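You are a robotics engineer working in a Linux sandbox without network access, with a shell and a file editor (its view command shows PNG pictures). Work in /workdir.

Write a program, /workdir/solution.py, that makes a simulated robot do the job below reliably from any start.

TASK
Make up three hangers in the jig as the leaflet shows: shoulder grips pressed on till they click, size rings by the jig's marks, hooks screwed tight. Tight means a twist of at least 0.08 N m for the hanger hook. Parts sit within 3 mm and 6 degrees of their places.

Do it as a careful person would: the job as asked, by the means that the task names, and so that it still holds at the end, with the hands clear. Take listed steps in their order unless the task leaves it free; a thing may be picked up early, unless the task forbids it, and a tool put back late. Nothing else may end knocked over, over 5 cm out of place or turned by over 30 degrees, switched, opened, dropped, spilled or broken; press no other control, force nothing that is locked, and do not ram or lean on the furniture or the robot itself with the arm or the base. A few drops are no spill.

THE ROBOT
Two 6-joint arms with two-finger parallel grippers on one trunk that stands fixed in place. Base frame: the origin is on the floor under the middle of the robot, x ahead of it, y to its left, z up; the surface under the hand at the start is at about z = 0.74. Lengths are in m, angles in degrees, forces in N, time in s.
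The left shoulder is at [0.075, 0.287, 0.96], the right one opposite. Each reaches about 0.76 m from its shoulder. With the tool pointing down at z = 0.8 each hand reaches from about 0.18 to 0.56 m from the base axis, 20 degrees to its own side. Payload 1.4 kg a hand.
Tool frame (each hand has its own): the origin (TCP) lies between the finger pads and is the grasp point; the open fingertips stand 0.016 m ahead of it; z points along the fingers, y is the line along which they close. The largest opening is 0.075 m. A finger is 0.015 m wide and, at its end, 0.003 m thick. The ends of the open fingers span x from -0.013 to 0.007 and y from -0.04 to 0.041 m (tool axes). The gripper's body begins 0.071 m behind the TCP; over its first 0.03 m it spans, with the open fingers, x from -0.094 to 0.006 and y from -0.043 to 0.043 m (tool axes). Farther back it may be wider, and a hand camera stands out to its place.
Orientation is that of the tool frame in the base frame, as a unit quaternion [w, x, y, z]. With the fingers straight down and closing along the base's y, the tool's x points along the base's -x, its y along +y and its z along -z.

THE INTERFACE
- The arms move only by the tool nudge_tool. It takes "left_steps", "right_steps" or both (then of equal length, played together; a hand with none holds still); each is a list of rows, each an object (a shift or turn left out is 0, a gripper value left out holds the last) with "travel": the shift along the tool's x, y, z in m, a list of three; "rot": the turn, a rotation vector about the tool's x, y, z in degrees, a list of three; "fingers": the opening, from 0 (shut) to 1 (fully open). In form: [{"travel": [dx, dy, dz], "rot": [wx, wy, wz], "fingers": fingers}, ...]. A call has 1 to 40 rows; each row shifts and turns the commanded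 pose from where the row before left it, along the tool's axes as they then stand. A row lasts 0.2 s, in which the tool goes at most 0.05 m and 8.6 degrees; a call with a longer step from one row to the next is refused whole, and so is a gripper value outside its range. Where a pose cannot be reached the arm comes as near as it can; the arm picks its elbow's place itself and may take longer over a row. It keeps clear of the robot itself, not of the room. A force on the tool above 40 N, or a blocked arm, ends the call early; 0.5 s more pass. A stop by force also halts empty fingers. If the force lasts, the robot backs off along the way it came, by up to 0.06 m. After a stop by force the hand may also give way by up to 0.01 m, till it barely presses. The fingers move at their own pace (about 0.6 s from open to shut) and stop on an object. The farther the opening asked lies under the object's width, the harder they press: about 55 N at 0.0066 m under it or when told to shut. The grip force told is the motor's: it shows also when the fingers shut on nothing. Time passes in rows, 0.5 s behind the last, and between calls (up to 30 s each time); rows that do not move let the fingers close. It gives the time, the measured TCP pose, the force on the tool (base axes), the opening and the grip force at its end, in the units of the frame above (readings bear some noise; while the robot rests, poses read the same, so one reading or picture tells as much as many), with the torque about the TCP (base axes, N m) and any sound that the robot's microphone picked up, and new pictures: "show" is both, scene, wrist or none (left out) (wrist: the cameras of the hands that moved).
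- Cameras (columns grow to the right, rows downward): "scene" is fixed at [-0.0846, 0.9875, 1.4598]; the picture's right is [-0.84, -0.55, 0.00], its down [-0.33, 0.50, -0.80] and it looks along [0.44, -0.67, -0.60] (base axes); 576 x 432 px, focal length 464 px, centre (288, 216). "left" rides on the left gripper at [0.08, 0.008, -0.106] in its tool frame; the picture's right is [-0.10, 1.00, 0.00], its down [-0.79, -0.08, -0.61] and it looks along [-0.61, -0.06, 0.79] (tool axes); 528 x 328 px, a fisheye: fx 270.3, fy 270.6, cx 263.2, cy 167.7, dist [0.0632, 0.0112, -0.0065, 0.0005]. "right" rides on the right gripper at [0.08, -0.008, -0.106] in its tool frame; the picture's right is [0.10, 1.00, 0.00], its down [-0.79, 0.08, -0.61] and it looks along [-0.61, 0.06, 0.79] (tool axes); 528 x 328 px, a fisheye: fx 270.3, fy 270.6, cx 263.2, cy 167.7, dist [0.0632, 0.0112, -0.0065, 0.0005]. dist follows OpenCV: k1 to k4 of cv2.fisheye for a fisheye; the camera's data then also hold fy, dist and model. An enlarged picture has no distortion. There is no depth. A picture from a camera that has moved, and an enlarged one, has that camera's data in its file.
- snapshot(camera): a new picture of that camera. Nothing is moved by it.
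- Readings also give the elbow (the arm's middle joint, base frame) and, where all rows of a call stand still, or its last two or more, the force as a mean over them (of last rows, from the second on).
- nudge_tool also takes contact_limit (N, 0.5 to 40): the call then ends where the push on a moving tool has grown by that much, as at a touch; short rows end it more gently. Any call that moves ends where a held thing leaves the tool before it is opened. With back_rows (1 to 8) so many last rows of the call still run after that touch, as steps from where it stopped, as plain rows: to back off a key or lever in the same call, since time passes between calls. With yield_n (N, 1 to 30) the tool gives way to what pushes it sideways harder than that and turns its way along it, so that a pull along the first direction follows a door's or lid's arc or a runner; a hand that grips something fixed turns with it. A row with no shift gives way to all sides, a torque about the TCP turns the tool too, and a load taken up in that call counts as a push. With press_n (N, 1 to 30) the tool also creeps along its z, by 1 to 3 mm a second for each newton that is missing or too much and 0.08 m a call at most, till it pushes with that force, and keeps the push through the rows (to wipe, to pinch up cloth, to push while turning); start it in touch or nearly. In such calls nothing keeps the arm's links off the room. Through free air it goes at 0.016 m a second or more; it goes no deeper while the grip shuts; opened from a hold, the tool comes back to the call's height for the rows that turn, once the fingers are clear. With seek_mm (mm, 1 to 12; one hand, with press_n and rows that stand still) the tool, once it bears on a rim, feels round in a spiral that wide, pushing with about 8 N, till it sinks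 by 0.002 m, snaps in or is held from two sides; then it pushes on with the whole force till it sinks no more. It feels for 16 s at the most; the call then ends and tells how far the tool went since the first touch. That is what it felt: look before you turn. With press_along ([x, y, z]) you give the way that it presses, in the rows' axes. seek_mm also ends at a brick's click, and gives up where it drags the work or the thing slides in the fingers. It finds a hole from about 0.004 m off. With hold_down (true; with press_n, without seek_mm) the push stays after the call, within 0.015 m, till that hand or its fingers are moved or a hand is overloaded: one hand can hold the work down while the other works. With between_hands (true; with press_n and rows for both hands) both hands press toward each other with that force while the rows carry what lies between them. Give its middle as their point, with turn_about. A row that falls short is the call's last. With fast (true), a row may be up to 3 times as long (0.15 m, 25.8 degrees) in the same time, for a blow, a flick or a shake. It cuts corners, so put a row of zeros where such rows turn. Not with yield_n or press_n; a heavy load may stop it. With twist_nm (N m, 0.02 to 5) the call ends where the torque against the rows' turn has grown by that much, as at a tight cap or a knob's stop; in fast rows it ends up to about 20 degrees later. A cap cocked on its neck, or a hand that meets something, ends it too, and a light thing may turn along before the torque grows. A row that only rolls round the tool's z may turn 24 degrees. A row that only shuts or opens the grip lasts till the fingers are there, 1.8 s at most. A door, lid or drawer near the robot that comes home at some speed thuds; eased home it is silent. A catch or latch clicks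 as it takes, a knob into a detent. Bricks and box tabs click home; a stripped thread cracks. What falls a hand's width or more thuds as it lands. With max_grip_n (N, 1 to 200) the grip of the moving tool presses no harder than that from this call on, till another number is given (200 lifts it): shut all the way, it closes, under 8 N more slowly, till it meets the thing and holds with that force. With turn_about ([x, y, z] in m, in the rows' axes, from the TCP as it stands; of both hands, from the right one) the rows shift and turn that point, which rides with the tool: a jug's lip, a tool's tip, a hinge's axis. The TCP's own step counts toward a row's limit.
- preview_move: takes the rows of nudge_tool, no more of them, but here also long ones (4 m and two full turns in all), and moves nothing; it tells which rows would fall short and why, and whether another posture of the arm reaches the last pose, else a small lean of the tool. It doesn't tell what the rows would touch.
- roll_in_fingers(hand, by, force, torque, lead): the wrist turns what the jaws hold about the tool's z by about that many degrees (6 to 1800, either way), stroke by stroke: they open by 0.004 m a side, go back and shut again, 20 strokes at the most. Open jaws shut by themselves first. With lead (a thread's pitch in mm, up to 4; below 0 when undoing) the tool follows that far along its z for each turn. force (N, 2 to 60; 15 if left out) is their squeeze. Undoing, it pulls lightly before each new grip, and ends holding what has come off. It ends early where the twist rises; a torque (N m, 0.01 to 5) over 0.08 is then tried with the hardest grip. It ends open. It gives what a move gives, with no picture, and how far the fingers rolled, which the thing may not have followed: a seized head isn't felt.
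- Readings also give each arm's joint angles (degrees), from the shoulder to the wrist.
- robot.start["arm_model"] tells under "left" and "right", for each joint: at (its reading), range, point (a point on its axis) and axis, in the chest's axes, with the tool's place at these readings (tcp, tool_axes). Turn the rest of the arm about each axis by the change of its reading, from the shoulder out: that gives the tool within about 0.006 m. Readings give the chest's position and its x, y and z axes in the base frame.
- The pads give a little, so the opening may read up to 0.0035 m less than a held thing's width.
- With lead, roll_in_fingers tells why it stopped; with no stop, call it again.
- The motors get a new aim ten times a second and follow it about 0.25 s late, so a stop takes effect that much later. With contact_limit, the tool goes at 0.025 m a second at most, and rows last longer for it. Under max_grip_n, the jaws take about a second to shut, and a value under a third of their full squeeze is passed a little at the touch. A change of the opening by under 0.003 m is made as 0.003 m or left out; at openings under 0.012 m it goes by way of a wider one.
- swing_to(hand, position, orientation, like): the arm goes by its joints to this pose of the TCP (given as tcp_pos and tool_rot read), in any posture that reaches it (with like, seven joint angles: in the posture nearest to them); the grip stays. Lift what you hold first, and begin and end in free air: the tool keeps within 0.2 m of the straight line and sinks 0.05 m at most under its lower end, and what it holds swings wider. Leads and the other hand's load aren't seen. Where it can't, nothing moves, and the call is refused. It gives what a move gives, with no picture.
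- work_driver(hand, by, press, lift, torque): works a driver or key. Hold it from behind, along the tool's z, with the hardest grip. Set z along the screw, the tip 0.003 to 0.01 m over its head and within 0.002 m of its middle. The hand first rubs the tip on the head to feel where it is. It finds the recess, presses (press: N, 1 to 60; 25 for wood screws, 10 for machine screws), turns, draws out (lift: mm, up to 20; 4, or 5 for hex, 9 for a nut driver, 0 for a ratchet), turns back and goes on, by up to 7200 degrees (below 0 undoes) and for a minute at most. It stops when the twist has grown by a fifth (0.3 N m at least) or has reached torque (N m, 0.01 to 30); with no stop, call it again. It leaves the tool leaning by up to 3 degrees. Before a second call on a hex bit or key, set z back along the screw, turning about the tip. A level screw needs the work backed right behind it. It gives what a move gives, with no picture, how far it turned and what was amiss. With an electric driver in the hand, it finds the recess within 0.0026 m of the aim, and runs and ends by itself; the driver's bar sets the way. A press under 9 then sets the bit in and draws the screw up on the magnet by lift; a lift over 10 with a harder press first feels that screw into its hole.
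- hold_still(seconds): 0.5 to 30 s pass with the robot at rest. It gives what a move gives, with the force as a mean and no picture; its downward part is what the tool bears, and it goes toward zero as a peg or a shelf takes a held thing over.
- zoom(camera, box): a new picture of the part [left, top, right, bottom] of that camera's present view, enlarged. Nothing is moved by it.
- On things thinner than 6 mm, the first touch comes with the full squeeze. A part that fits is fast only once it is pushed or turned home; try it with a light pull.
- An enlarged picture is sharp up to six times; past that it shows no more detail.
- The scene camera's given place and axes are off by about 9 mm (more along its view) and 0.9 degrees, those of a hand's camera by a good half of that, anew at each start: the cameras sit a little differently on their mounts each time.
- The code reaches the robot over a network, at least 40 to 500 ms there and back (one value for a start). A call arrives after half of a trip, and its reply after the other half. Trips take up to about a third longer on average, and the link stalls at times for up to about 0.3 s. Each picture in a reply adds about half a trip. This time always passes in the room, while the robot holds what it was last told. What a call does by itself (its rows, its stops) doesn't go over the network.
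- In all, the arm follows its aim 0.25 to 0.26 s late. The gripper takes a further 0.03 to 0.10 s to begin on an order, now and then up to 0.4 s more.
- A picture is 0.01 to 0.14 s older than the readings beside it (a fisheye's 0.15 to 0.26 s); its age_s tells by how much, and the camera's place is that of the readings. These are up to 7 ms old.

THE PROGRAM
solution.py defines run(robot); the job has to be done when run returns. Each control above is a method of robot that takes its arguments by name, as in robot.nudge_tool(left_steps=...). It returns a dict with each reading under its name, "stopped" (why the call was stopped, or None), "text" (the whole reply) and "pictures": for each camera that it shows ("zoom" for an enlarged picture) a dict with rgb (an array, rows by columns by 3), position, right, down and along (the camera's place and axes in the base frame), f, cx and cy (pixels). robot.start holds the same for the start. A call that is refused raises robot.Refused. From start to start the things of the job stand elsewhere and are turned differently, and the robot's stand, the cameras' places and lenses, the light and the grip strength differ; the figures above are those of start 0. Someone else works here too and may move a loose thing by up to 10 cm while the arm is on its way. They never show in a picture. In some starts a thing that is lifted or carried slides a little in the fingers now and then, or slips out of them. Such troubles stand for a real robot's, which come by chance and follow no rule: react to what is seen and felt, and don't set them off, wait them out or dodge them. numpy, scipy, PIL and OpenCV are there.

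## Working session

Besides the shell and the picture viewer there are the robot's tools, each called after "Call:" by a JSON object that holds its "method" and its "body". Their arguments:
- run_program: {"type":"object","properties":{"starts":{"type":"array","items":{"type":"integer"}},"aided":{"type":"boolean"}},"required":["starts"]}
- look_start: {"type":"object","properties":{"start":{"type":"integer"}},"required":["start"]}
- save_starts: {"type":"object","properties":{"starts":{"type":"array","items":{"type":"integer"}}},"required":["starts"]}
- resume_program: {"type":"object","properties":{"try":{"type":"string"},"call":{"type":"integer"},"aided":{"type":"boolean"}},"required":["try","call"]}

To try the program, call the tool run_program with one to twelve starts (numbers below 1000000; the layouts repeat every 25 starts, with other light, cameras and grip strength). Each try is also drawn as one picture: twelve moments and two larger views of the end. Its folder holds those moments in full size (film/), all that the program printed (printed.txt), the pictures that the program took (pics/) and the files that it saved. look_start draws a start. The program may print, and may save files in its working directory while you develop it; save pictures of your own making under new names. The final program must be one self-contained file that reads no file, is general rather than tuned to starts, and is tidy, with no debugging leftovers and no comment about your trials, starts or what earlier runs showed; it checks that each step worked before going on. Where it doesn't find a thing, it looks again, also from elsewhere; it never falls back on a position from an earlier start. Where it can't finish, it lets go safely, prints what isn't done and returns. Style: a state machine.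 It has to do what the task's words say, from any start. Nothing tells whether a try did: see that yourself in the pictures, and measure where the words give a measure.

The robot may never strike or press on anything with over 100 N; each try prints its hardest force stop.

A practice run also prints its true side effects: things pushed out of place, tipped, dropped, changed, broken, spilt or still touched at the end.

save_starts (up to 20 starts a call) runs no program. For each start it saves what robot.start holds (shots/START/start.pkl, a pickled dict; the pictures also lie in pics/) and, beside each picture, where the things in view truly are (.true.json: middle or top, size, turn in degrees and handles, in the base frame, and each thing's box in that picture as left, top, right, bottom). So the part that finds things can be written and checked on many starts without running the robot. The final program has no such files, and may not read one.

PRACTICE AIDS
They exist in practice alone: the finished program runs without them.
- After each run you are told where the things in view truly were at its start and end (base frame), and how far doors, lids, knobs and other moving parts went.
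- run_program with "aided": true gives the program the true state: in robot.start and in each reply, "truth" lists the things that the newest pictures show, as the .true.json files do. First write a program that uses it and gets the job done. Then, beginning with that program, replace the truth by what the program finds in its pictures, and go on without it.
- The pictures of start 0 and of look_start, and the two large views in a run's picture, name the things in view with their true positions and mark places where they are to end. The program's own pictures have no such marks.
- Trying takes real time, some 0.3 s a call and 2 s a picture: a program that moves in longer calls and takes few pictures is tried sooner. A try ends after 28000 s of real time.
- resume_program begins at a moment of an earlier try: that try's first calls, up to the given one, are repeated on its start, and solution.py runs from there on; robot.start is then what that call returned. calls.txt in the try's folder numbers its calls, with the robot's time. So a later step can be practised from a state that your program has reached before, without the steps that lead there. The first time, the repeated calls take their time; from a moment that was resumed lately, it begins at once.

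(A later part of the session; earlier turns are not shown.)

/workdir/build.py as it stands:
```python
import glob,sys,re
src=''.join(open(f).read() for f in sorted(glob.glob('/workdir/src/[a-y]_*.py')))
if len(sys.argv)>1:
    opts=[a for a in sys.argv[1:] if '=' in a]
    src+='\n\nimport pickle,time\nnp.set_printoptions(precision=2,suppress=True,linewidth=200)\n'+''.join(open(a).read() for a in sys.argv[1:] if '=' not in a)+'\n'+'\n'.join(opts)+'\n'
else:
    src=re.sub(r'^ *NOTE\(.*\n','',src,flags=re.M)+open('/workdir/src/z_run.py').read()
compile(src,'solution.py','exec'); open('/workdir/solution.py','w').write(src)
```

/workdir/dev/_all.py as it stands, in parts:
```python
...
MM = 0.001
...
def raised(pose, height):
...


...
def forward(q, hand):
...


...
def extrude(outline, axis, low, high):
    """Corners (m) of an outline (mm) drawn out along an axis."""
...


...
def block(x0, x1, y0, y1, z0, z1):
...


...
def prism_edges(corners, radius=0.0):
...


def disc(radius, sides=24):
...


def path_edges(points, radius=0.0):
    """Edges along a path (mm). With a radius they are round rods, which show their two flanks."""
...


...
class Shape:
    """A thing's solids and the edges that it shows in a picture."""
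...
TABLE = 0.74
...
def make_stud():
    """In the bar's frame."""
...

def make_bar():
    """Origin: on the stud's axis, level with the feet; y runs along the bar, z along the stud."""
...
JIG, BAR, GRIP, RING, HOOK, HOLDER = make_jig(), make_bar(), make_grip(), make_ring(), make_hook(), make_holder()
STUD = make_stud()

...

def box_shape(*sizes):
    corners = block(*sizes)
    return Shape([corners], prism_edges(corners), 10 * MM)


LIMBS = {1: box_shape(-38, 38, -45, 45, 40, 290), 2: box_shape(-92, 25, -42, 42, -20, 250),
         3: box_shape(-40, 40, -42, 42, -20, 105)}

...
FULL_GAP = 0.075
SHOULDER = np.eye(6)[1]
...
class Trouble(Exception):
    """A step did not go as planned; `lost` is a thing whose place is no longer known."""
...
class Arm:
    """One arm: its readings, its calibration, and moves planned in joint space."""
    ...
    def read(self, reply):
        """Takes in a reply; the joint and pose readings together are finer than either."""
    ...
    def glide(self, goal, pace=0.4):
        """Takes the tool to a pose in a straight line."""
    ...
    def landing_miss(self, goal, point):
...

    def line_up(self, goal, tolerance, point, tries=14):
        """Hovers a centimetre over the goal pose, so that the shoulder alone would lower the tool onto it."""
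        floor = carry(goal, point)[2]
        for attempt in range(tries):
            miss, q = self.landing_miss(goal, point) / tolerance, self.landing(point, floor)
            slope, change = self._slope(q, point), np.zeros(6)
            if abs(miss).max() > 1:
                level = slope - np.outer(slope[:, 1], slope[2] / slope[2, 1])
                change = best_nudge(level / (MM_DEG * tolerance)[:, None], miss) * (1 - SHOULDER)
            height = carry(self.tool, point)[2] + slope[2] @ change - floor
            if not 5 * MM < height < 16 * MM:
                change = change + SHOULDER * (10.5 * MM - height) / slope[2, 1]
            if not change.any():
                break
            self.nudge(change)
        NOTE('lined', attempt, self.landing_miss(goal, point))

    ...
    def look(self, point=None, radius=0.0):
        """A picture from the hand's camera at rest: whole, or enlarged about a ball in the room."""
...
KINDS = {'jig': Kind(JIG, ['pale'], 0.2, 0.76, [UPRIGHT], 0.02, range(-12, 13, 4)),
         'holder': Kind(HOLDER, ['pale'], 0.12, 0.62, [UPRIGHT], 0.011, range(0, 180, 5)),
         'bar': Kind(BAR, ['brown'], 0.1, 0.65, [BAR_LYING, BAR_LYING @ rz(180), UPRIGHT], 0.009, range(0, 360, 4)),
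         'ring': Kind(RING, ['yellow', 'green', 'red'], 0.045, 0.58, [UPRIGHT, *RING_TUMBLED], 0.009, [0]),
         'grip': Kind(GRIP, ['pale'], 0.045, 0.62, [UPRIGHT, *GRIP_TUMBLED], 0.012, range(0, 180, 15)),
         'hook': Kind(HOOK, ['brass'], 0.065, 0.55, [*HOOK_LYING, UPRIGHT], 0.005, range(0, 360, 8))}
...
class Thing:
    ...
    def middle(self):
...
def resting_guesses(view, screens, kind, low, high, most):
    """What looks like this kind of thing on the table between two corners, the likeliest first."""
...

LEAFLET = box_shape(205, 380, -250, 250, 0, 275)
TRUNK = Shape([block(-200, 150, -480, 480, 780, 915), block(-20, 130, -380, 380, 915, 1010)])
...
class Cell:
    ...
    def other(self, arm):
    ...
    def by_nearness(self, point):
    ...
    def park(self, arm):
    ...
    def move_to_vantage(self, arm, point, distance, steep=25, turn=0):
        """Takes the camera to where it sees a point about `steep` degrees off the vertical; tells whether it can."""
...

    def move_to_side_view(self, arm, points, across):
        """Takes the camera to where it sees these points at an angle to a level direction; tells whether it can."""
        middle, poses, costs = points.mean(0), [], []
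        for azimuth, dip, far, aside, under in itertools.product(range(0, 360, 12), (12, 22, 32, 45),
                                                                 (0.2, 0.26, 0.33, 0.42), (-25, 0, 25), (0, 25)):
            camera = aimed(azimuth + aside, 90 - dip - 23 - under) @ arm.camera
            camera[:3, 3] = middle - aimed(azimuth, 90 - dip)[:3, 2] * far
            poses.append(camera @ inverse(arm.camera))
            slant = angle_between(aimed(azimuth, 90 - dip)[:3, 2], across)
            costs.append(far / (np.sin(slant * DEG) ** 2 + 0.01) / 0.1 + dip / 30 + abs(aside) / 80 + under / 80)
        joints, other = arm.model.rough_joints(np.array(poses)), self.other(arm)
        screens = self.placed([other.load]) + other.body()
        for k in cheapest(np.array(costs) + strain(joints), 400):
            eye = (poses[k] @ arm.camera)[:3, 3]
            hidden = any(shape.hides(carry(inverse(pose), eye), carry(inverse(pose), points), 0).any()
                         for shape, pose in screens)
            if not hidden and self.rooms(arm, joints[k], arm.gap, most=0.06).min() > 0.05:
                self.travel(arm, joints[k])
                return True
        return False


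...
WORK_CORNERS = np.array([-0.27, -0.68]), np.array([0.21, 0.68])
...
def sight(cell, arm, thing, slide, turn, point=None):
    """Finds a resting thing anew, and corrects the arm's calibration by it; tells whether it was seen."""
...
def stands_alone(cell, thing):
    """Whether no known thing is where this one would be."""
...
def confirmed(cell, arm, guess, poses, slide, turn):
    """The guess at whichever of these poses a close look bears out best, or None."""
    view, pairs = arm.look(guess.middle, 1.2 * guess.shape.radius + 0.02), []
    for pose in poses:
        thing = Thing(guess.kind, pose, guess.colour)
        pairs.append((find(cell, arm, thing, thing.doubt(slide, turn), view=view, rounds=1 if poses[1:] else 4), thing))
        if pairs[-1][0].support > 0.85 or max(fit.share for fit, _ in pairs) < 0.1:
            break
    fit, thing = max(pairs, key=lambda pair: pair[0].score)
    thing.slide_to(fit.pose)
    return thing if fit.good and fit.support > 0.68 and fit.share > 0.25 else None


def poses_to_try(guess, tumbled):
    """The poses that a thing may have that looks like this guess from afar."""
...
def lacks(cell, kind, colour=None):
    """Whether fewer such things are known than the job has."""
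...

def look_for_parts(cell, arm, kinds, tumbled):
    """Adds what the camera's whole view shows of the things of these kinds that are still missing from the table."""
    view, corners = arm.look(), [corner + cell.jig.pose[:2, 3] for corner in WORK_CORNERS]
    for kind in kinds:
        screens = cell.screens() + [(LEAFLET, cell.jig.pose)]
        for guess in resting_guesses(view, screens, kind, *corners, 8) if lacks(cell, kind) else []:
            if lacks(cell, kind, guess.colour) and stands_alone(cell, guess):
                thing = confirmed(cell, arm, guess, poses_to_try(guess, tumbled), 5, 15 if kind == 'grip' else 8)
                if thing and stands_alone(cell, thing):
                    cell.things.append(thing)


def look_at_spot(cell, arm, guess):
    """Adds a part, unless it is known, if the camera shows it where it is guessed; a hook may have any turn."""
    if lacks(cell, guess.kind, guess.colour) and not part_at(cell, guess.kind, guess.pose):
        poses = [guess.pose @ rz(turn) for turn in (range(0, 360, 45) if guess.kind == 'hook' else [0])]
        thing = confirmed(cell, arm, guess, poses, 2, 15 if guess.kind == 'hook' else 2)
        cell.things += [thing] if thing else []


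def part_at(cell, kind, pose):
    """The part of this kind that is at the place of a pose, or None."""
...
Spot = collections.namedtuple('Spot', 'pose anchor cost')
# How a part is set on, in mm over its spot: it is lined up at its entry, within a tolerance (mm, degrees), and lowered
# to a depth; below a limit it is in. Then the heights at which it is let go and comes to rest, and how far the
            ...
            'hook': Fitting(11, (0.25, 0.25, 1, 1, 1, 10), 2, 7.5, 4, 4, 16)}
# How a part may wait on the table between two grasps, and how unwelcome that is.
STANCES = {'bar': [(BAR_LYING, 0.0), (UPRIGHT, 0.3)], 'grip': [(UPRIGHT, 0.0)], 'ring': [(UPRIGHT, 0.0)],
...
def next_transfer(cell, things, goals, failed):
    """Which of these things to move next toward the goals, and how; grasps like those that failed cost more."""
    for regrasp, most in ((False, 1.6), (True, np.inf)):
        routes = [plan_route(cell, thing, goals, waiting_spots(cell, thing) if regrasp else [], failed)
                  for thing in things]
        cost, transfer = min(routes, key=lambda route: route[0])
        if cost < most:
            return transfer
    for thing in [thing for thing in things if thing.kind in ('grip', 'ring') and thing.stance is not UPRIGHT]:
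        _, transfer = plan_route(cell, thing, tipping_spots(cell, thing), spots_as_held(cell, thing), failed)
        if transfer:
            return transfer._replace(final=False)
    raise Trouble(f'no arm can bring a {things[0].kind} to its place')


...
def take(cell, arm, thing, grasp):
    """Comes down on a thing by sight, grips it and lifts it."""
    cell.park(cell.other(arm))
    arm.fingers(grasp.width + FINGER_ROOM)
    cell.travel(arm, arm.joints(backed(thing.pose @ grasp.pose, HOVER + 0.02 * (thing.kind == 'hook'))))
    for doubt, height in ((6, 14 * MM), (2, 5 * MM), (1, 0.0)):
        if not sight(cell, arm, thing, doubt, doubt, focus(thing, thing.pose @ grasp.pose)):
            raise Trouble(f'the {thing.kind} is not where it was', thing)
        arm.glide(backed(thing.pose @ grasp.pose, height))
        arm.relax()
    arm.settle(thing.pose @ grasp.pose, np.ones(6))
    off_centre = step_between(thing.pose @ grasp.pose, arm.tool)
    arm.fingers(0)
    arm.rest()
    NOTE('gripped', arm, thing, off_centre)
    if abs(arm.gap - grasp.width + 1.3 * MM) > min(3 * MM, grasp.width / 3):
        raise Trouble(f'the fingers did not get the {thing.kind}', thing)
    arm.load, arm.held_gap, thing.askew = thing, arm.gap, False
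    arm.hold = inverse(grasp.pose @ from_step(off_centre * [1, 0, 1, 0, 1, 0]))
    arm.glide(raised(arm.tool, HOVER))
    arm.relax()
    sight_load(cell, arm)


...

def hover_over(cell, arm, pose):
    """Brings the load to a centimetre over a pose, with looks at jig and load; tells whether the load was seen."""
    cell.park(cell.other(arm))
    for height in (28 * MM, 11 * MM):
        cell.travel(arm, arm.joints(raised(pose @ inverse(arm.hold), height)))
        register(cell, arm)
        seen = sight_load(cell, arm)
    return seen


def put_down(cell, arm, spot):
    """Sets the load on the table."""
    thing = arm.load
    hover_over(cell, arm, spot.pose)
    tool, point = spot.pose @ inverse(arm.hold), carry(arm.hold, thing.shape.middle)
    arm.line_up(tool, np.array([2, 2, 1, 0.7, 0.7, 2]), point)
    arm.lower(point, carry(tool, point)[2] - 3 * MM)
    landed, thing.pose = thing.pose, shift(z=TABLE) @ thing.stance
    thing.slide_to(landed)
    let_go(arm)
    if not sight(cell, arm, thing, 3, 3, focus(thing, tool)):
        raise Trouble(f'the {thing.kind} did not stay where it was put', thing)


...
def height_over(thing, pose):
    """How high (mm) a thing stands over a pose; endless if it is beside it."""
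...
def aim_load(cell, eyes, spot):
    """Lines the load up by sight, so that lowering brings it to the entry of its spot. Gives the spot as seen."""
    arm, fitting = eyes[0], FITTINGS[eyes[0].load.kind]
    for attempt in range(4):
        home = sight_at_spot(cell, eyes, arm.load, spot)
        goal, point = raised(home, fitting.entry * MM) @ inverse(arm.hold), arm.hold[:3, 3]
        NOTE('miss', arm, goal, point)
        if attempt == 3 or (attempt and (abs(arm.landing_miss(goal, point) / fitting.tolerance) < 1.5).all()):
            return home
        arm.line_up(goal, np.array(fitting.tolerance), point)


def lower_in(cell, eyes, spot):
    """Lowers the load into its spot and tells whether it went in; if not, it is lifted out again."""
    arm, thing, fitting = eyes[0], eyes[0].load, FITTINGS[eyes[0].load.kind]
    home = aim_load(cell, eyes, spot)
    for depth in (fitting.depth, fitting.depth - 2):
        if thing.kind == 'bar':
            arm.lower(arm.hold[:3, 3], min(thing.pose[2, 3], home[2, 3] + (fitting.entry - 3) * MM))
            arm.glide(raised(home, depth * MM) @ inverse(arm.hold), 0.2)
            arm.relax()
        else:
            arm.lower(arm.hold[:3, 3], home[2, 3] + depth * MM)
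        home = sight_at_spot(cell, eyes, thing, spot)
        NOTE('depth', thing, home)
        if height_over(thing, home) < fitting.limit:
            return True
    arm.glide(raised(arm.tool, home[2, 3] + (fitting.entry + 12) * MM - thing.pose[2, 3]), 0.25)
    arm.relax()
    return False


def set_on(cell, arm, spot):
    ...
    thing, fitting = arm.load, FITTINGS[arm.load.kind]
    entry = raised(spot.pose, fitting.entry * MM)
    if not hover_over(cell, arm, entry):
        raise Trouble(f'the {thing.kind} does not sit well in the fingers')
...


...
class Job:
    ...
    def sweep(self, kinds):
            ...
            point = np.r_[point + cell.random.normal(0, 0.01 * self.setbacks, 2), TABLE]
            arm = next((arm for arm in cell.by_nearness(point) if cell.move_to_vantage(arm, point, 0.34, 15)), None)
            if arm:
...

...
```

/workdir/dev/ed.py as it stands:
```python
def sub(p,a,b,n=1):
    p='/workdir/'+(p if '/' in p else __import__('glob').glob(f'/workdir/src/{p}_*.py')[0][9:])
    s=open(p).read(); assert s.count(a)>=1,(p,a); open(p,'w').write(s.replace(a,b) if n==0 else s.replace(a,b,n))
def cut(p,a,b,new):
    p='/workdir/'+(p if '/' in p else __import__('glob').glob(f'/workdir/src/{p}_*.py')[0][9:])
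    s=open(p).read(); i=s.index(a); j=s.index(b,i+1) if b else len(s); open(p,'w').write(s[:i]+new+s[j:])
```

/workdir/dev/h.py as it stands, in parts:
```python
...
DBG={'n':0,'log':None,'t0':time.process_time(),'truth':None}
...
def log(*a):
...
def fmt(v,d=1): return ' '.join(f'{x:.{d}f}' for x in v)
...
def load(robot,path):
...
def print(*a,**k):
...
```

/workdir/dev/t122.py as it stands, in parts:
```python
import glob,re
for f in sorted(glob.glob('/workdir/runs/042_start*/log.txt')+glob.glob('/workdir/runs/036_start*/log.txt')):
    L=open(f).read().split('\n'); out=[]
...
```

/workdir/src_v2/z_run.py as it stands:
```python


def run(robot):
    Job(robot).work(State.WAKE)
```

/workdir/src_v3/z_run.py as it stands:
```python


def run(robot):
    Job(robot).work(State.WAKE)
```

View /workdir/m.png

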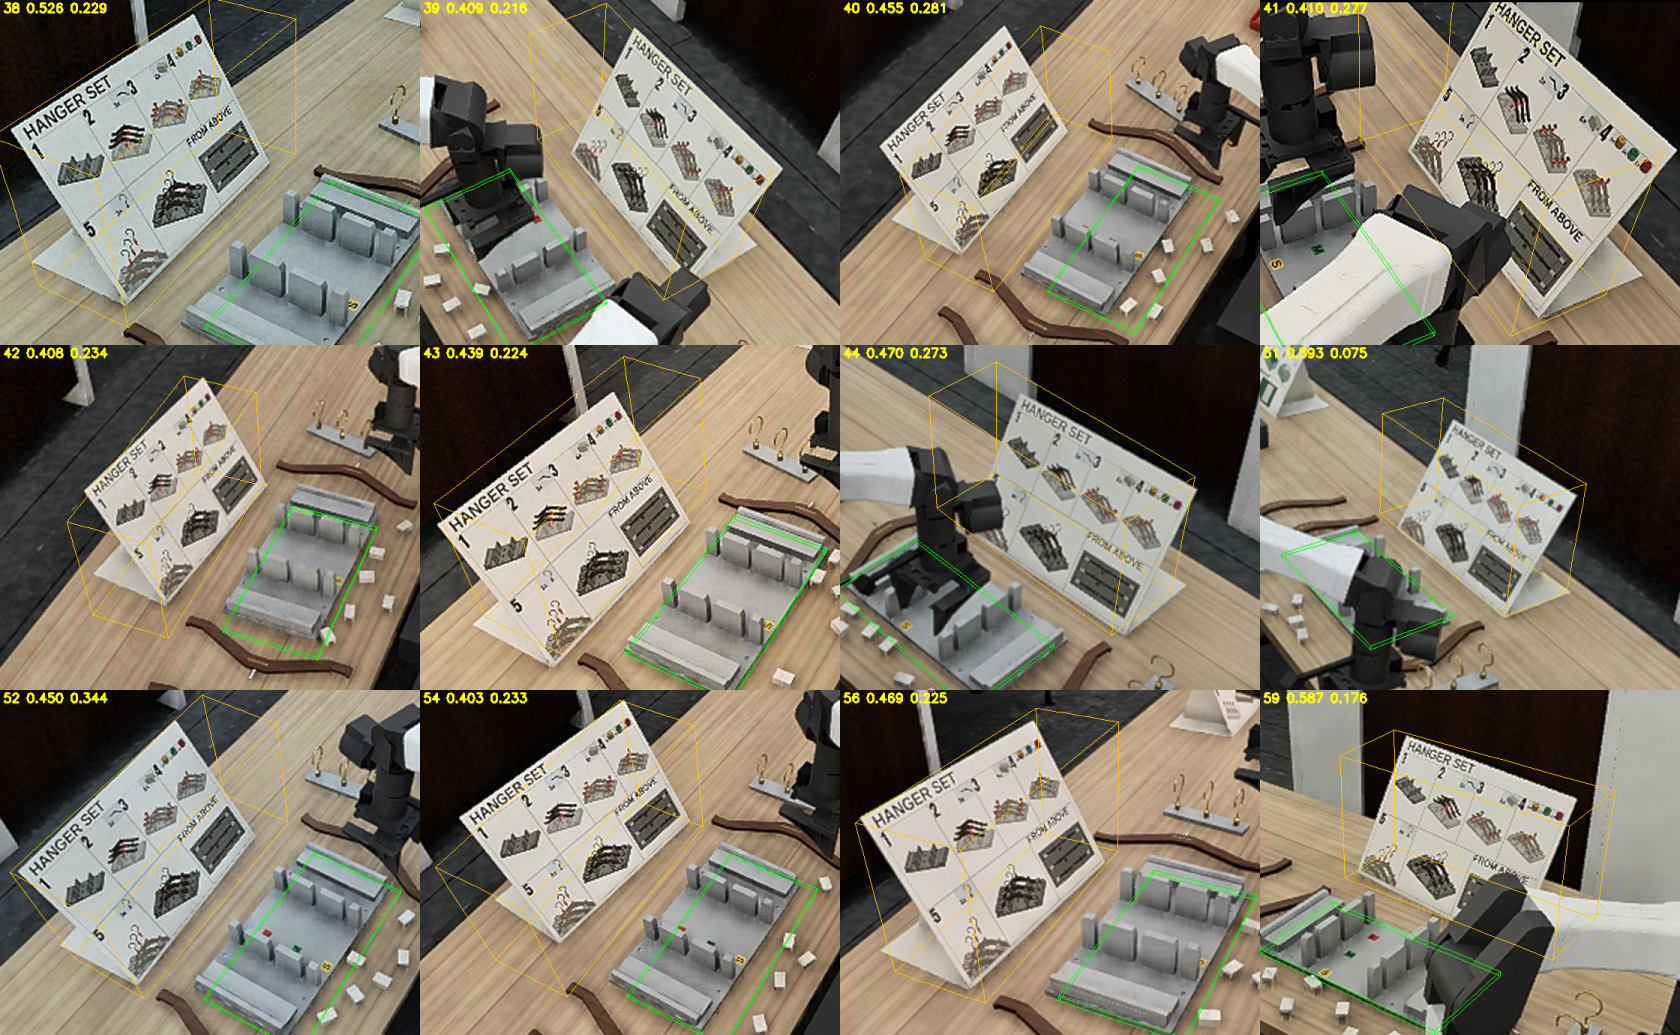

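```bash
cd /workdir && grep -H "slipped out\|left the tool" runs/0[2-4]*/log.txt | grep -v "FASTEN" | cut -c1-150 | sed 's/runs\///; s/\/log.txt//' | head -50; echo; cat runs/0{36,42}_*/log.txt | grep "^!! [A-Z_]*:" | sed 's/[0-9.-]\+/#/g' | cut -c1-80 | sort | uniq -c | sort -rn | head -30
```

```text
028_start27:  TEXT 794 stopped in row 31 (left hand): the held thing left the tool; the commanded pose is now the measured one | q -9 58 
028_start27:  STOPPED stopped in row 31 (left hand): the held thing left the tool; the commanded pose is now the measured one call 794 | 
028_start27:!! DELIVER: the grip slipped out of the fingers
029_start27:  TEXT 229 stopped in row 6 (left hand): the held thing left the tool; the commanded pose is now the measured one | q -38 51 
029_start27:  STOPPED stopped in row 6 (left hand): the held thing left the tool; the commanded pose is now the measured one call 229 | c
029_start27:!! PICK: the bar slipped out of the fingers
029_start35:!! DELIVER: the hook slipped out of the fingers
030_start28:  TEXT 1292 stopped in row 7 (right hand): the held thing left the tool; the commanded pose is now the measured one | q 12 39
030_start28:  STOPPED stopped in row 7 (right hand): the held thing left the tool; the commanded pose is now the measured one call 1292 |
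030_start28:!! DELIVER: the bar slipped out of the fingers
030_start34:  TEXT 151 stopped in row 5 (left hand): the held thing left the tool; the commanded pose is now the measured one | q -42 42 
030_start34:  STOPPED stopped in row 5 (left hand): the held thing left the tool; the commanded pose is now the measured one call 151 | c
030_start34:!! DELIVER: the bar slipped out of the fingers
030_start34:  TEXT 361 heard: thud stopped in row 20 (left hand): the held thing left the tool; the commanded pose is now the measured on
030_start34:  STOPPED stopped in row 20 (left hand): the held thing left the tool; the commanded pose is now the measured one call 361 | 
030_start34:!! DELIVER: the bar slipped out of the fingers
036_start14:  TEXT 230 stopped in row 6 (left hand): the held thing left the tool; the commanded pose is now the measured one | q -65 55 
036_start14:  STOPPED stopped in row 6 (left hand): the held thing left the tool; the commanded pose is now the measured one call 230 F -
036_start14:!! PICK: the bar slipped out of the fingers
036_start18:  TEXT 233 stopped in row 6 (left hand): the held thing left the tool; the commanded pose is now the measured one | q -73 58 
036_start18:  STOPPED stopped in row 6 (left hand): the held thing left the tool; the commanded pose is now the measured one call 233 F 0
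036_start18:!! PICK: the bar slipped out of the fingers
036_start18:  TEXT 324 stopped in row 6 (right hand): the held thing left the tool; the commanded pose is now the measured one | q 24 40 
036_start18:  STOPPED stopped in row 6 (right hand): the held thing left the tool; the commanded pose is now the measured one call 324 F 
036_start18:!! DELIVER: the bar slipped out of the fingers
036_start26:  TEXT 1515 stopped in row 4 (left hand): the held thing left the tool; the commanded pose is now the measured one | q 19 47 
036_start26:  STOPPED stopped in row 4 (left hand): the held thing left the tool; the commanded pose is now the measured one call 1515 F 
036_start26:  TEXT 1538 stopped in row 1 (left hand): the held thing left the tool; the commanded pose is now the measured one | q 19 47 
036_start26:  STOPPED stopped in row 1 (left hand): the held thing left the tool; the commanded pose is now the measured one call 1538 F 
036_start26:  TEXT 1557 stopped in row 3 (left hand): the held thing left the tool; the commanded pose is now the measured one | q 19 47 
036_start26:  STOPPED stopped in row 3 (left hand): the held thing left the tool; the commanded pose is now the measured one call 1557 F 
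036_start26:  TEXT 1578 stopped in row 3 (left hand): the held thing left the tool; the commanded pose is now the measured one | q 19 47 
036_start26:  STOPPED stopped in row 3 (left hand): the held thing left the tool; the commanded pose is now the measured one call 1578 F 
036_start26:  TEXT 1599 stopped in row 3 (left hand): the held thing left the tool; the commanded pose is now the measured one | q 19 47 
036_start26:  STOPPED stopped in row 3 (left hand): the held thing left the tool; the commanded pose is now the measured one call 1599 F 
036_start34:  TEXT 215 stopped in row 1 (left hand): the held thing left the tool; the commanded pose is now the measured one | q -31 50 
036_start34:  STOPPED stopped in row 1 (left hand): the held thing left the tool; the commanded pose is now the measured one call 215 F -
036_start34:!! PICK: the bar slipped out of the fingers
042_start51:  TEXT 1430 stopped in row 4 (left hand): the held thing left the tool; the commanded pose is now the measured one | q 19 47 
042_start51:  STOPPED stopped in row 4 (left hand): the held thing left the tool; the commanded pose is now the measured one call 1430 F 
042_start51:  TEXT 1732 stopped in row 6 (left hand): the held thing left the tool; the commanded pose is now the measured one | q 21 42 
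042_start51:  STOPPED stopped in row 6 (left hand): the held thing left the tool; the commanded pose is now the measured one call 1732 F 
042_start56:!! RECOVER: the hook slipped out of the fingers

     21 !! SURVEY: not all are found: hook
     12 !! CHOOSE: no arm can bring a grip to its place
     12 !! CHOOSE: no arm can bring a bar to its place
     10 !! FASTEN: the grip did not click home
      5 !! FASTEN: the left arm was stopped: stopped in row # (left hand): the held thin
      4 !! SURVEY: not all are found: grip
      4 !! DELIVER: the bar does not go on
      3 !! PICK: the grip is not where it was
      3 !! PICK: the bar slipped out of the fingers
      3 !! FASTEN: the grip is not to be seen at its spot
      2 !! DELIVER: the left arm did not arrive
      1 !! RECOVER: the hook slipped out of the fingers
      1 !! PICK: the left arm did not arrive
      1 !! PICK: the fingers did not get the hook
      1 !! PICK: the bar is not where it was
      1 !! FASTEN: the bar is not to be seen
      1 !! DELIVER: the hook is not to be seen at its spot
      1 !! DELIVER: the hook does not sit well in the fingers
      1 !! DELIVER: the grip is not to be seen at its spot
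      1 !! DELIVER: the bar slipped out of the fingers
      1 !! DELIVER: the bar is not to be seen at its spot
      1 !! DELIVER: no free way for the left arm
```

```bash
cd /workdir && sed -n 1,59p src/c_parts.py; sed -n 1,135p src/b_vision.py
```

```text
# ---------------------------------------------------------------- the things of the job (outlines in mm)

TABLE = 0.74
SLOTS = (-70 * MM, 0.0, 70 * MM)
PLATE_HEIGHT, REST_HEIGHT, COMB_HEIGHT = 12.1 * MM, 30.1 * MM, 32 * MM
BAR_HEIGHT, STUD_HEIGHT, NOTCH_MIDDLE = 74 * MM, 99 * MM, 156.2 * MM
GRIP_HEIGHT, GRIP_SEAT = 15.7 * MM, 11 * MM
LOOP_RADIUS, LOOP_HEIGHT, THREAD_DEPTH = 22 * MM, 59.8 * MM, 11 * MM
HOLDER_HEIGHT, PEG_HEIGHT = 12.2 * MM, 22 * MM
PEGS = (-70 * MM, 0.0, 70 * MM)


def make_jig():
    """Origin: middle of the plate's underside; x runs across the slots, y along them."""
    prisms = []
    for s in (-1, 1):
        prisms.append(block(-95, 95, s * 142.2, s * 194.7, 12.1, 29.8))
        stop = [(180.7, 29.8), (195, 29.8), (195, 39.05), (185, 39.05), (180.7, 34)]
        prisms.append(extrude([(s * y, z) for y, z in stop], 0, -95, 95))
        for a, b in ((-99.85, -76.55), (-63.45, -6.55), (6.55, 63.45), (76.55, 99.85)):
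            post = [(a, 12.1), (b, 12.1), (b, 68), (b - 3.8, 76), (a + 3.8, 76), (a, 68)]
            prisms.append(extrude(post, 1, s * 75 - 6.95, s * 75 + 6.95))
    plate = block(-104, 104, -198.2, 198.2, 0.2, 12.1)
    edges = [edge for corners in prisms for edge in prism_edges(corners)] + prism_edges(plate)[4:8]
    return Shape(prisms + [plate], edges)


def make_stud():
    """In the bar's frame."""
    return Shape([extrude(disc(2.1, 8), 2, 73, 99)], path_edges(np.linspace((0, 0, 74.5), (0, 0, 97), 40), 2.4))


def make_bar():
    """Origin: on the stud's axis, level with the feet; y runs along the bar, z along the stud."""
    half = [(0, 45.4), (22.45, 45.4), (132.6, 1.3), (178.5, 1.3), (178.5, 22.2), (174.8, 22.2), (173.5, 18.2),
            (138.8, 18.2), (136.8, 22.6), (132.2, 22.9), (21.9, 72.3), (0, 72.3)]
    wood = [block(-4.55, 4.55, -21.9, 21.9, 45.4, 72.3)]
    edges = path_edges(np.linspace((0, 0, 74.5), (0, 0, 97), 40), 2.4)
    for s in (-1, 1):
        for corners in ((1, 2, 9, 10), (2, 7, 8, 9), (2, 3, 6, 7), (3, 4, 5, 6)):
            wood.append(extrude([(s * half[k][0], half[k][1]) for k in corners], 0, -4.55, 4.55))
        for x in (-4.55, 4.55):
            edges += path_edges([(x, s * y, z) for y, z in half], 1.3)
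        edges += path_edges([(-4.55, s * 178.5, 22.2), (4.55, s * 178.5, 22.2)], 1.3)
    return Shape([rounded(corners, 1.3) for corners in wood] + [extrude(disc(2.1, 8), 2, 73, 99)], edges)


def make_grip():
    """Origin: between the feet; y runs along the channel."""
    legs = [extrude([(s * 10.25, 0), (s * 10.25, 9.5), (s * 6.3, 9.5), (s * 6.3, 2), (s * 8, 0)], 1, -16, 16)
            for s in (-1, 1)]
    back = block(-9.35, 9.35, -15.1, 15.1, 10.3, 14.9)
    return Shape(legs + [rounded(back, 0.8)],
                 prism_edges(legs[0]) + prism_edges(legs[1]) + prism_edges(back, 0.8)[4:], MM)


def make_ring():
# ---------------------------------------------------------------- pictures

# Tests on the logarithms of red, green and blue, each taken against that of the bare table.
COLOURS = {'pale': lambda r, g, b: (b - r > 0.11) & (abs(r - g) < 0.35) & (g > -0.9),
           'brown': lambda r, g, b: (r - g > 0.08) & (r - g < 0.65) & (g < -0.35) & (b - g > -0.45),
           'brass': lambda r, g, b: (b - g < -0.13) & (r - g > -0.3) & (r - g < 0.45),
           'yellow': lambda r, g, b: (b - g < -0.35) & (abs(r - g) < 0.3) & (g > -0.9),
           'green': lambda r, g, b: r - g < -0.45,
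           'red': lambda r, g, b: r - g > 0.65}


class View:
    """One picture with its lens; `pose` is where the camera is taken to be, `tone` how the table looks to it."""

    def __init__(self, picture, tone=np.zeros(3)):
        self.rgb, self.tone = picture['rgb'], tone
        self.smooth = cv2.GaussianBlur(self.rgb.astype(np.float32), (0, 0), 0.8)
        u, _, v = np.linalg.svd(np.array([picture[k] for k in ('right', 'down', 'along')], float).T)
        self.pose = shift(*picture['position'])
        self.pose[:3, :3] = u @ v
        self.focal = np.array([picture['f'], picture.get('fy', picture['f'])])
        self.centre = np.array([picture['cx'], picture['cy']]) - 0.5
        self.dist = np.array(picture['dist']) if picture.get('model') == 'fisheye' else None

    def _stretch(self, theta):
        t2, k = theta * theta, self.dist
        return 1 + t2 * (k[0] + t2 * (k[1] + t2 * (k[2] + t2 * k[3])))

    def pixels(self, points):
        """Pixels of points given in the camera's frame."""
        if self.dist is None:
            return points[..., :2] / np.maximum(points[..., 2:], 1e-4) * self.focal + self.centre
        radius = np.hypot(points[..., 0], points[..., 1]) + 1e-12
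        theta = np.minimum(np.arctan2(radius, points[..., 2]), 1.6)
        return points[..., :2] * (theta * self._stretch(theta) / radius)[..., None] * self.focal + self.centre

    def project(self, points):
        return self.pixels(carry(inverse(self.pose), points))

    def rays(self, pixels):
        flat = (np.asarray(pixels, float) - self.centre) / self.focal
        if self.dist is None:
            local = np.concatenate([flat, np.ones_like(flat[..., :1])], -1)
        else:
            radius = np.linalg.norm(flat, axis=-1, keepdims=True) + 1e-12
            theta = radius
            for _ in range(6):
                theta = radius / self._stretch(theta)
            local = np.concatenate([flat * np.sin(theta) / radius, np.cos(theta)], -1)
        return unit(local) @ self.pose[:3, :3].T

    def on_level(self, pixels, z):
        rays = self.rays(pixels)
        return self.pose[:3, 3] + rays * (z - self.pose[2, 3]) / np.minimum(rays[..., 2:], -1e-3)

    def inside(self, pixels, margin=2):
        size = np.array(self.rgb.shape[1::-1])
        return ((pixels >= margin) & (pixels <= size - 1 - margin)).all(-1)

    def sample(self, pixels, image=None):
        """Interpolated values at pixels of shape (n, m, 2)."""
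        pixels = pixels.astype(np.float32)
        return cv2.remap(self.smooth if image is None else image, pixels[..., 0], pixels[..., 1],
                         cv2.INTER_LINEAR, borderMode=cv2.BORDER_REPLICATE)

    def shows(self, colour, pixels):
        """Which pixels, of shape (n, m, 2), have this colour."""
        return COLOURS[colour](*np.moveaxis(np.log(self.sample(pixels) + 6) - self.tone, 2, 0))


# ---------------------------------------------------------------- shapes

class Solid:
    """A convex body, as far as it hides things."""

    def __init__(self, corners):
        hull = ConvexHull(corners)
        self.corners, self.planes = hull.points[hull.vertices], np.unique(hull.equations.round(6), axis=0)
        self.middle = (self.corners.min(0) + self.corners.max(0)) / 2
        self.radius = np.linalg.norm(self.corners - self.middle, axis=1).max()

    def hides(self, eye, points, margin):
        """Which points lie behind the body, grown by the margin, as seen from the eye."""
        back = eye - points
        along = np.clip(((self.middle - points) * back).sum(1) / (back * back).sum(1), 0, 1)
        near = np.linalg.norm(points + along[:, None] * back - self.middle, axis=1) < self.radius + abs(margin)
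        out = np.zeros(len(points), bool)
        if near.any():
            height = points[near] @ self.planes[:, :3].T + self.planes[:, 3] - margin
            rate = back[near] @ self.planes[:, :3].T
            rate[rate == 0] = 1e-12
            enter = np.where(rate < 0, -height / rate, 0).max(1)
            leave = np.where(rate > 0, -height / rate, 1).min(1)
            out[near] = np.maximum(enter, 0) < np.minimum(leave, 1)
        return out

    def distance(self, points):
        """A lower bound of each point's distance from the body; negative inside."""
        return (points @ self.planes[:, :3].T + self.planes[:, 3]).max(-1)


def extrude(outline, axis, low, high):
    """Corners (m) of an outline (mm) drawn out along an axis."""
    outline = np.array(outline, float)
    return np.vstack([np.insert(outline, axis, end, 1) for end in (low, high)]) * MM


def rectangle(a0, a1, b0, b1):
    return [(a0, b0), (a1, b0), (a1, b1), (a0, b1)]


def block(x0, x1, y0, y1, z0, z1):
    return extrude(rectangle(x0, x1, y0, y1), 2, z0, z1)


def rounded(corners, radius):
    """Corners of a body grown all round by a radius (mm)."""
    return (corners[:, None] + np.vstack([np.eye(3), -np.eye(3)]) * radius * MM).reshape(-1, 3)


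def prism_edges(corners, radius=0.0):
    n = len(corners) // 2
    pairs = [(i + k, (i + 1) % n + k) for k in (0, n) for i in range(n)] + [(i, i + n) for i in range(n)]
    return [(corners[a], corners[b], radius * MM) for a, b in pairs]


def disc(radius, sides=24):
    turns = np.arange(sides) * 2 * np.pi / sides
    return radius * np.c_[np.cos(turns), np.sin(turns)]


def path_edges(points, radius=0.0):
    """Edges along a path (mm). With a radius they are round rods, which show their two flanks."""
    points = np.array(points, float) * MM
    return [(a, b, radius * MM) for a, b in zip(points[:-1], points[1:])]
```

```bash
cd /workdir && cp -r src src_v4 && cd dev && cat > e60.py <<'E'
from ed import *
# leaflet wedge
sub('g',"LEAFLET = box_shape(205, 380, -250, 250, 0, 275)","LEAFLET = prism_shape(extrude([(197, 0), (197, 20), (280, 280), (400, 280), (400, 0)], 1, -300, 300))")
sub('c','''def box_shape(*sizes):
    corners = block(*sizes)
    return Shape([corners], prism_edges(corners), 10 * MM)


LIMBS = {1: box_shape(-38, 38, -45, 45, 40, 290), 2: box_shape(-92, 25, -42, 42, -20, 250),
         3: box_shape(-40, 40, -42, 42, -20, 105)}''','''def prism_shape(corners):
    return Shape([corners], prism_edges(corners), 10 * MM)


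LIMBS = {1: prism_shape(block(-38, 38, -45, 45, 40, 290)), 2: prism_shape(block(-92, 25, -42, 42, -20, 250)),
         3: prism_shape(block(-40, 40, -42, 42, -20, 105))}''')
# stud defined once
sub('c','''    edges = path_edges(np.linspace((0, 0, 74.5), (0, 0, 97), 40), 2.4)
    for s in''','''    edges = list(STUD_EDGES)
    for s in''')
sub('c',"[extrude(disc(2.1, 8), 2, 73, 99)], edges)","[STUD_CORNERS], edges)")
cut('c','def make_stud():','def make_bar():','')
sub('c',"STUD = make_stud()","STUD = Shape([STUD_CORNERS], STUD_EDGES)")
sub('c',"PEGS = (-70 * MM, 0.0, 70 * MM)\n","PEGS = (-70 * MM, 0.0, 70 * MM)\nSTUD_CORNERS = extrude(disc(2.1, 8), 2, 73, 99)\nSTUD_EDGES = path_edges(np.linspace((0, 0, 74.5), (0, 0, 97), 40), 2.4)\n")
# hooks: all turns are tried
sub('g',"if pairs[-1][0].support > 0.85 or max(","if (pairs[-1][0].support > 0.85 and guess.kind != 'hook') or max(")
sub('g','''    """The guess at whichever of these poses a close look bears out best, or None."""''','''    """The guess at whichever of these poses a close look bears out best, or None; and the support of its fit."""''')
sub('g',"return thing if fit.good and fit.support > 0.68 and fit.share > 0.25 else None","return thing if fit.good and fit.support > 0.66 and fit.share > 0.25 else None, fit.support")
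cut('g','def look_for_parts(','def look_at_spot(','''def look_for_parts(cell, arm, kinds, tumbled):
    """Adds what the camera's whole view shows of the things of these kinds that are still missing from the table.

    A weak match is kept only if a nearer look bears it out.
    """
    view, corners, weak = arm.look(), [corner + cell.jig.pose[:2, 3] for corner in WORK_CORNERS], []
    for kind in kinds:
        screens = cell.screens() + [(LEAFLET, cell.jig.pose)]
        for guess in resting_guesses(view, screens, kind, *corners, 8) if lacks(cell, kind) else []:
            if lacks(cell, kind, guess.colour) and stands_alone(cell, guess):
                thing, support = confirmed(cell, arm, guess, poses_to_try(guess, tumbled), 5, 15 if kind == 'grip' else 8)
                if thing and stands_alone(cell, thing):
                    cell.things.append(thing)
                    weak += [thing] * int(support < 0.74)
    for thing in weak:
        eye = cell.eye_on(thing.middle, 0.12 + 1.2 * KINDS[thing.kind].radius, 30, 30)
        if not (eye and sight(cell, eye, thing, 5, 5)):
            cell.things.remove(thing)


''')
sub('g',"        thing = confirmed(cell, arm, guess, poses, 2,","        thing, _ = confirmed(cell, arm, guess, poses, 2,")
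sub('g','''    def move_to_side_view(self''','''    def eye_on(self, point, *vantage):
        """The nearest arm that can take its camera to such a vantage on a point, taken there; or None."""
        return next((arm for arm in self.by_nearness(point) if self.move_to_vantage(arm, point, *vantage)), None)

    def move_to_side_view(self''')
sub('j',"arm = next((arm for arm in cell.by_nearness(point) if cell.move_to_vantage(arm, point, 0.34, 15)), None)","arm = cell.eye_on(point, 0.34, 15)")
sub('h',"raise Trouble(f'no arm can bring a {things[0].kind} to its place')","raise Trouble(f'no arm can bring a {things[0].kind} to its place', things[0])")
sub('i',"> min(3 * MM, grasp.width / 3):","> min(2.4 * MM, grasp.width / 3):")
# hover
sub('e','''    def line_up(self, goal, tolerance, point, tries=14):
        """Hovers a centimetre over the goal pose, so that the shoulder alone would lower the tool onto it."""''','''    def line_up(self, goal, tolerance, point, hover=10.5 * MM, tries=14):
        """Hovers over the goal pose, so that the shoulder alone would lower the tool onto it."""''')
sub('e','''            if not 5 * MM < height < 16 * MM:
                change = change + SHOULDER * (10.5 * MM - height) / slope[2, 1]''','''            if abs(height - hover) > 5.5 * MM:
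                change = change + SHOULDER * (hover - height) / slope[2, 1]''')
cut('h','# How a part is set on,','# How a part may wait','''# How a part is set on, in mm over its spot: it hovers, is lined up for its entry within a tolerance (mm, degrees),
# and is lowered to a depth; below a limit it is in. Then the heights at which it is let go and comes to rest,
# and how far the fingers open.
Fitting = collections.namedtuple('Fitting', 'hover entry tolerance depth limit release rest room')
FITTINGS = {'bar': Fitting(36, 20, (1, 1, 1, 0.5, 1, 0.5), -3, 5, 0, 0, 16),
            'grip': Fitting(19.1, 8.6, (0.5, 0.5, 1, 1.5, 1.5, 1), 3, 6.5, 4.5, 1.5, 6),
            'ring': Fitting(35.5, 25, (0.25, 0.25, 1, 2, 2, 20), 13, 19, 13, 0, 16),
            'hook': Fitting(21.5, 11, (0.25, 0.25, 1, 1, 1, 10), 2, 7.5, 4, 4, 16)}
''')
sub('i','''    """Brings the load to a centimetre over a pose, with looks at jig and load; tells whether the load was seen."""
    cell.park(cell.other(arm))
    for height in (28 * MM, 11 * MM):''','''    """Brings the load down to a pose in the air, with looks at jig and load; tells whether the load was seen."""
    cell.park(cell.other(arm))
    for height in (17.5 * MM, 0.5 * MM):''')
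sub('i',"def hover_over(","def hover_at(")
sub('i',"    hover_over(cell, arm, spot.pose)","    hover_at(cell, arm, raised(spot.pose, 10.5 * MM))")
sub('i',"    if not hover_over(cell, arm, entry):","    if not hover_at(cell, arm, raised(spot.pose, fitting.hover * MM)):")
sub('i','''        if attempt == 3 or (attempt and (abs(arm.landing_miss(goal, point) / fitting.tolerance) < 1.5).all()):
            return home
        arm.line_up(goal, np.array(fitting.tolerance), point)
''','''        if attempt and (abs(arm.landing_miss(goal, point) / fitting.tolerance) < 1.5).all():
            break
        arm.line_up(goal, np.array(fitting.tolerance), point, (fitting.hover - fitting.entry) * MM)
    return home
''')
sub('i',"(fitting.entry - 3) * MM))","(fitting.entry - 4) * MM))")
sub('i','''        if height_over(thing, home) < fitting.limit:
            return True
    arm.glide(raised(arm.tool, home[2, 3] + (fitting.entry + 12) * MM - thing.pose[2, 3]), 0.25)''','''        if height_over(thing, home) < fitting.limit:
            return True
        if height_over(thing, home) > fitting.entry + 4:
            break
    arm.glide(raised(arm.tool, home[2, 3] + (fitting.hover + 1.5) * MM - thing.pose[2, 3]), 0.25)''')
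E
python3 e60.py && cd .. && grep -n "box_shape\|hover_over" src/* dev/h.py; python3 build.py && python3 dev/lint.py
```

```text
undefined set()
unused ['run']
long [1002, 1387, 1431, 1609, 1664, 2019, 2238]
```

```bash
cd /workdir && cd dev && python3 - <<'E'
from ed import *
sub('g',"0.12 + 1.2 * KINDS[thing.kind].radius, 30, 30)","0.3, 30, 35)")
E
cat > xslip.py <<'E'
# dev only: lets one part go during a carry, to practise recoveries
SLIP_KINDS=('hook','hook','hook','ring','grip','bar')
_call0=Arm._call
def _slipping(self,rows,**options):
    if 'slip' not in DBG:
        r=np.random.default_rng(int(abs(self.robot.start['left_tcp_pos'][0])*1e4+abs(self.robot.start['right_tcp_pos'][1])*1e7))
        DBG['slip']=[SLIP_KINDS[r.integers(len(SLIP_KINDS))],int(r.integers(3)),r.uniform(0.05,0.9)]; DBG['carried']=[]
        log('SLIP plan',DBG['slip'])
    kind,nth,part=DBG['slip']
    if self.load is not None and self.load.kind==kind and len(rows)>9 and self.load not in DBG['carried'] and self.load.middle[2]>TABLE+0.02:
        DBG['carried'].append(self.load)
        if len(DBG['carried'])==nth+1:
            k=max(1,int(part*len(rows))); gap=self.gap
            rows=[dict(r) for r in rows[:k+1]]; rows[k]['fingers']=min(1,(gap+0.012)/FULL_GAP)
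            reply=self.robot.nudge_tool(**{self.hand+'_steps':rows+[{},{},{'fingers':0.0},{},{},{},{}]})
            reply['stopped']='the held thing left the tool'
            print('SLIP',kind,'at',fmt(forward(np.delete(reply[self.hand+'_joint angles'],2),self.hand)[:3,3],3),reply.get('heard'))
            self.read(reply)
    return _call0(self,rows,**options)
Arm._call=_slipping
E
cd .. && python3 build.py dev/h.py dev/xslip.py
```

```text
(no output)
```

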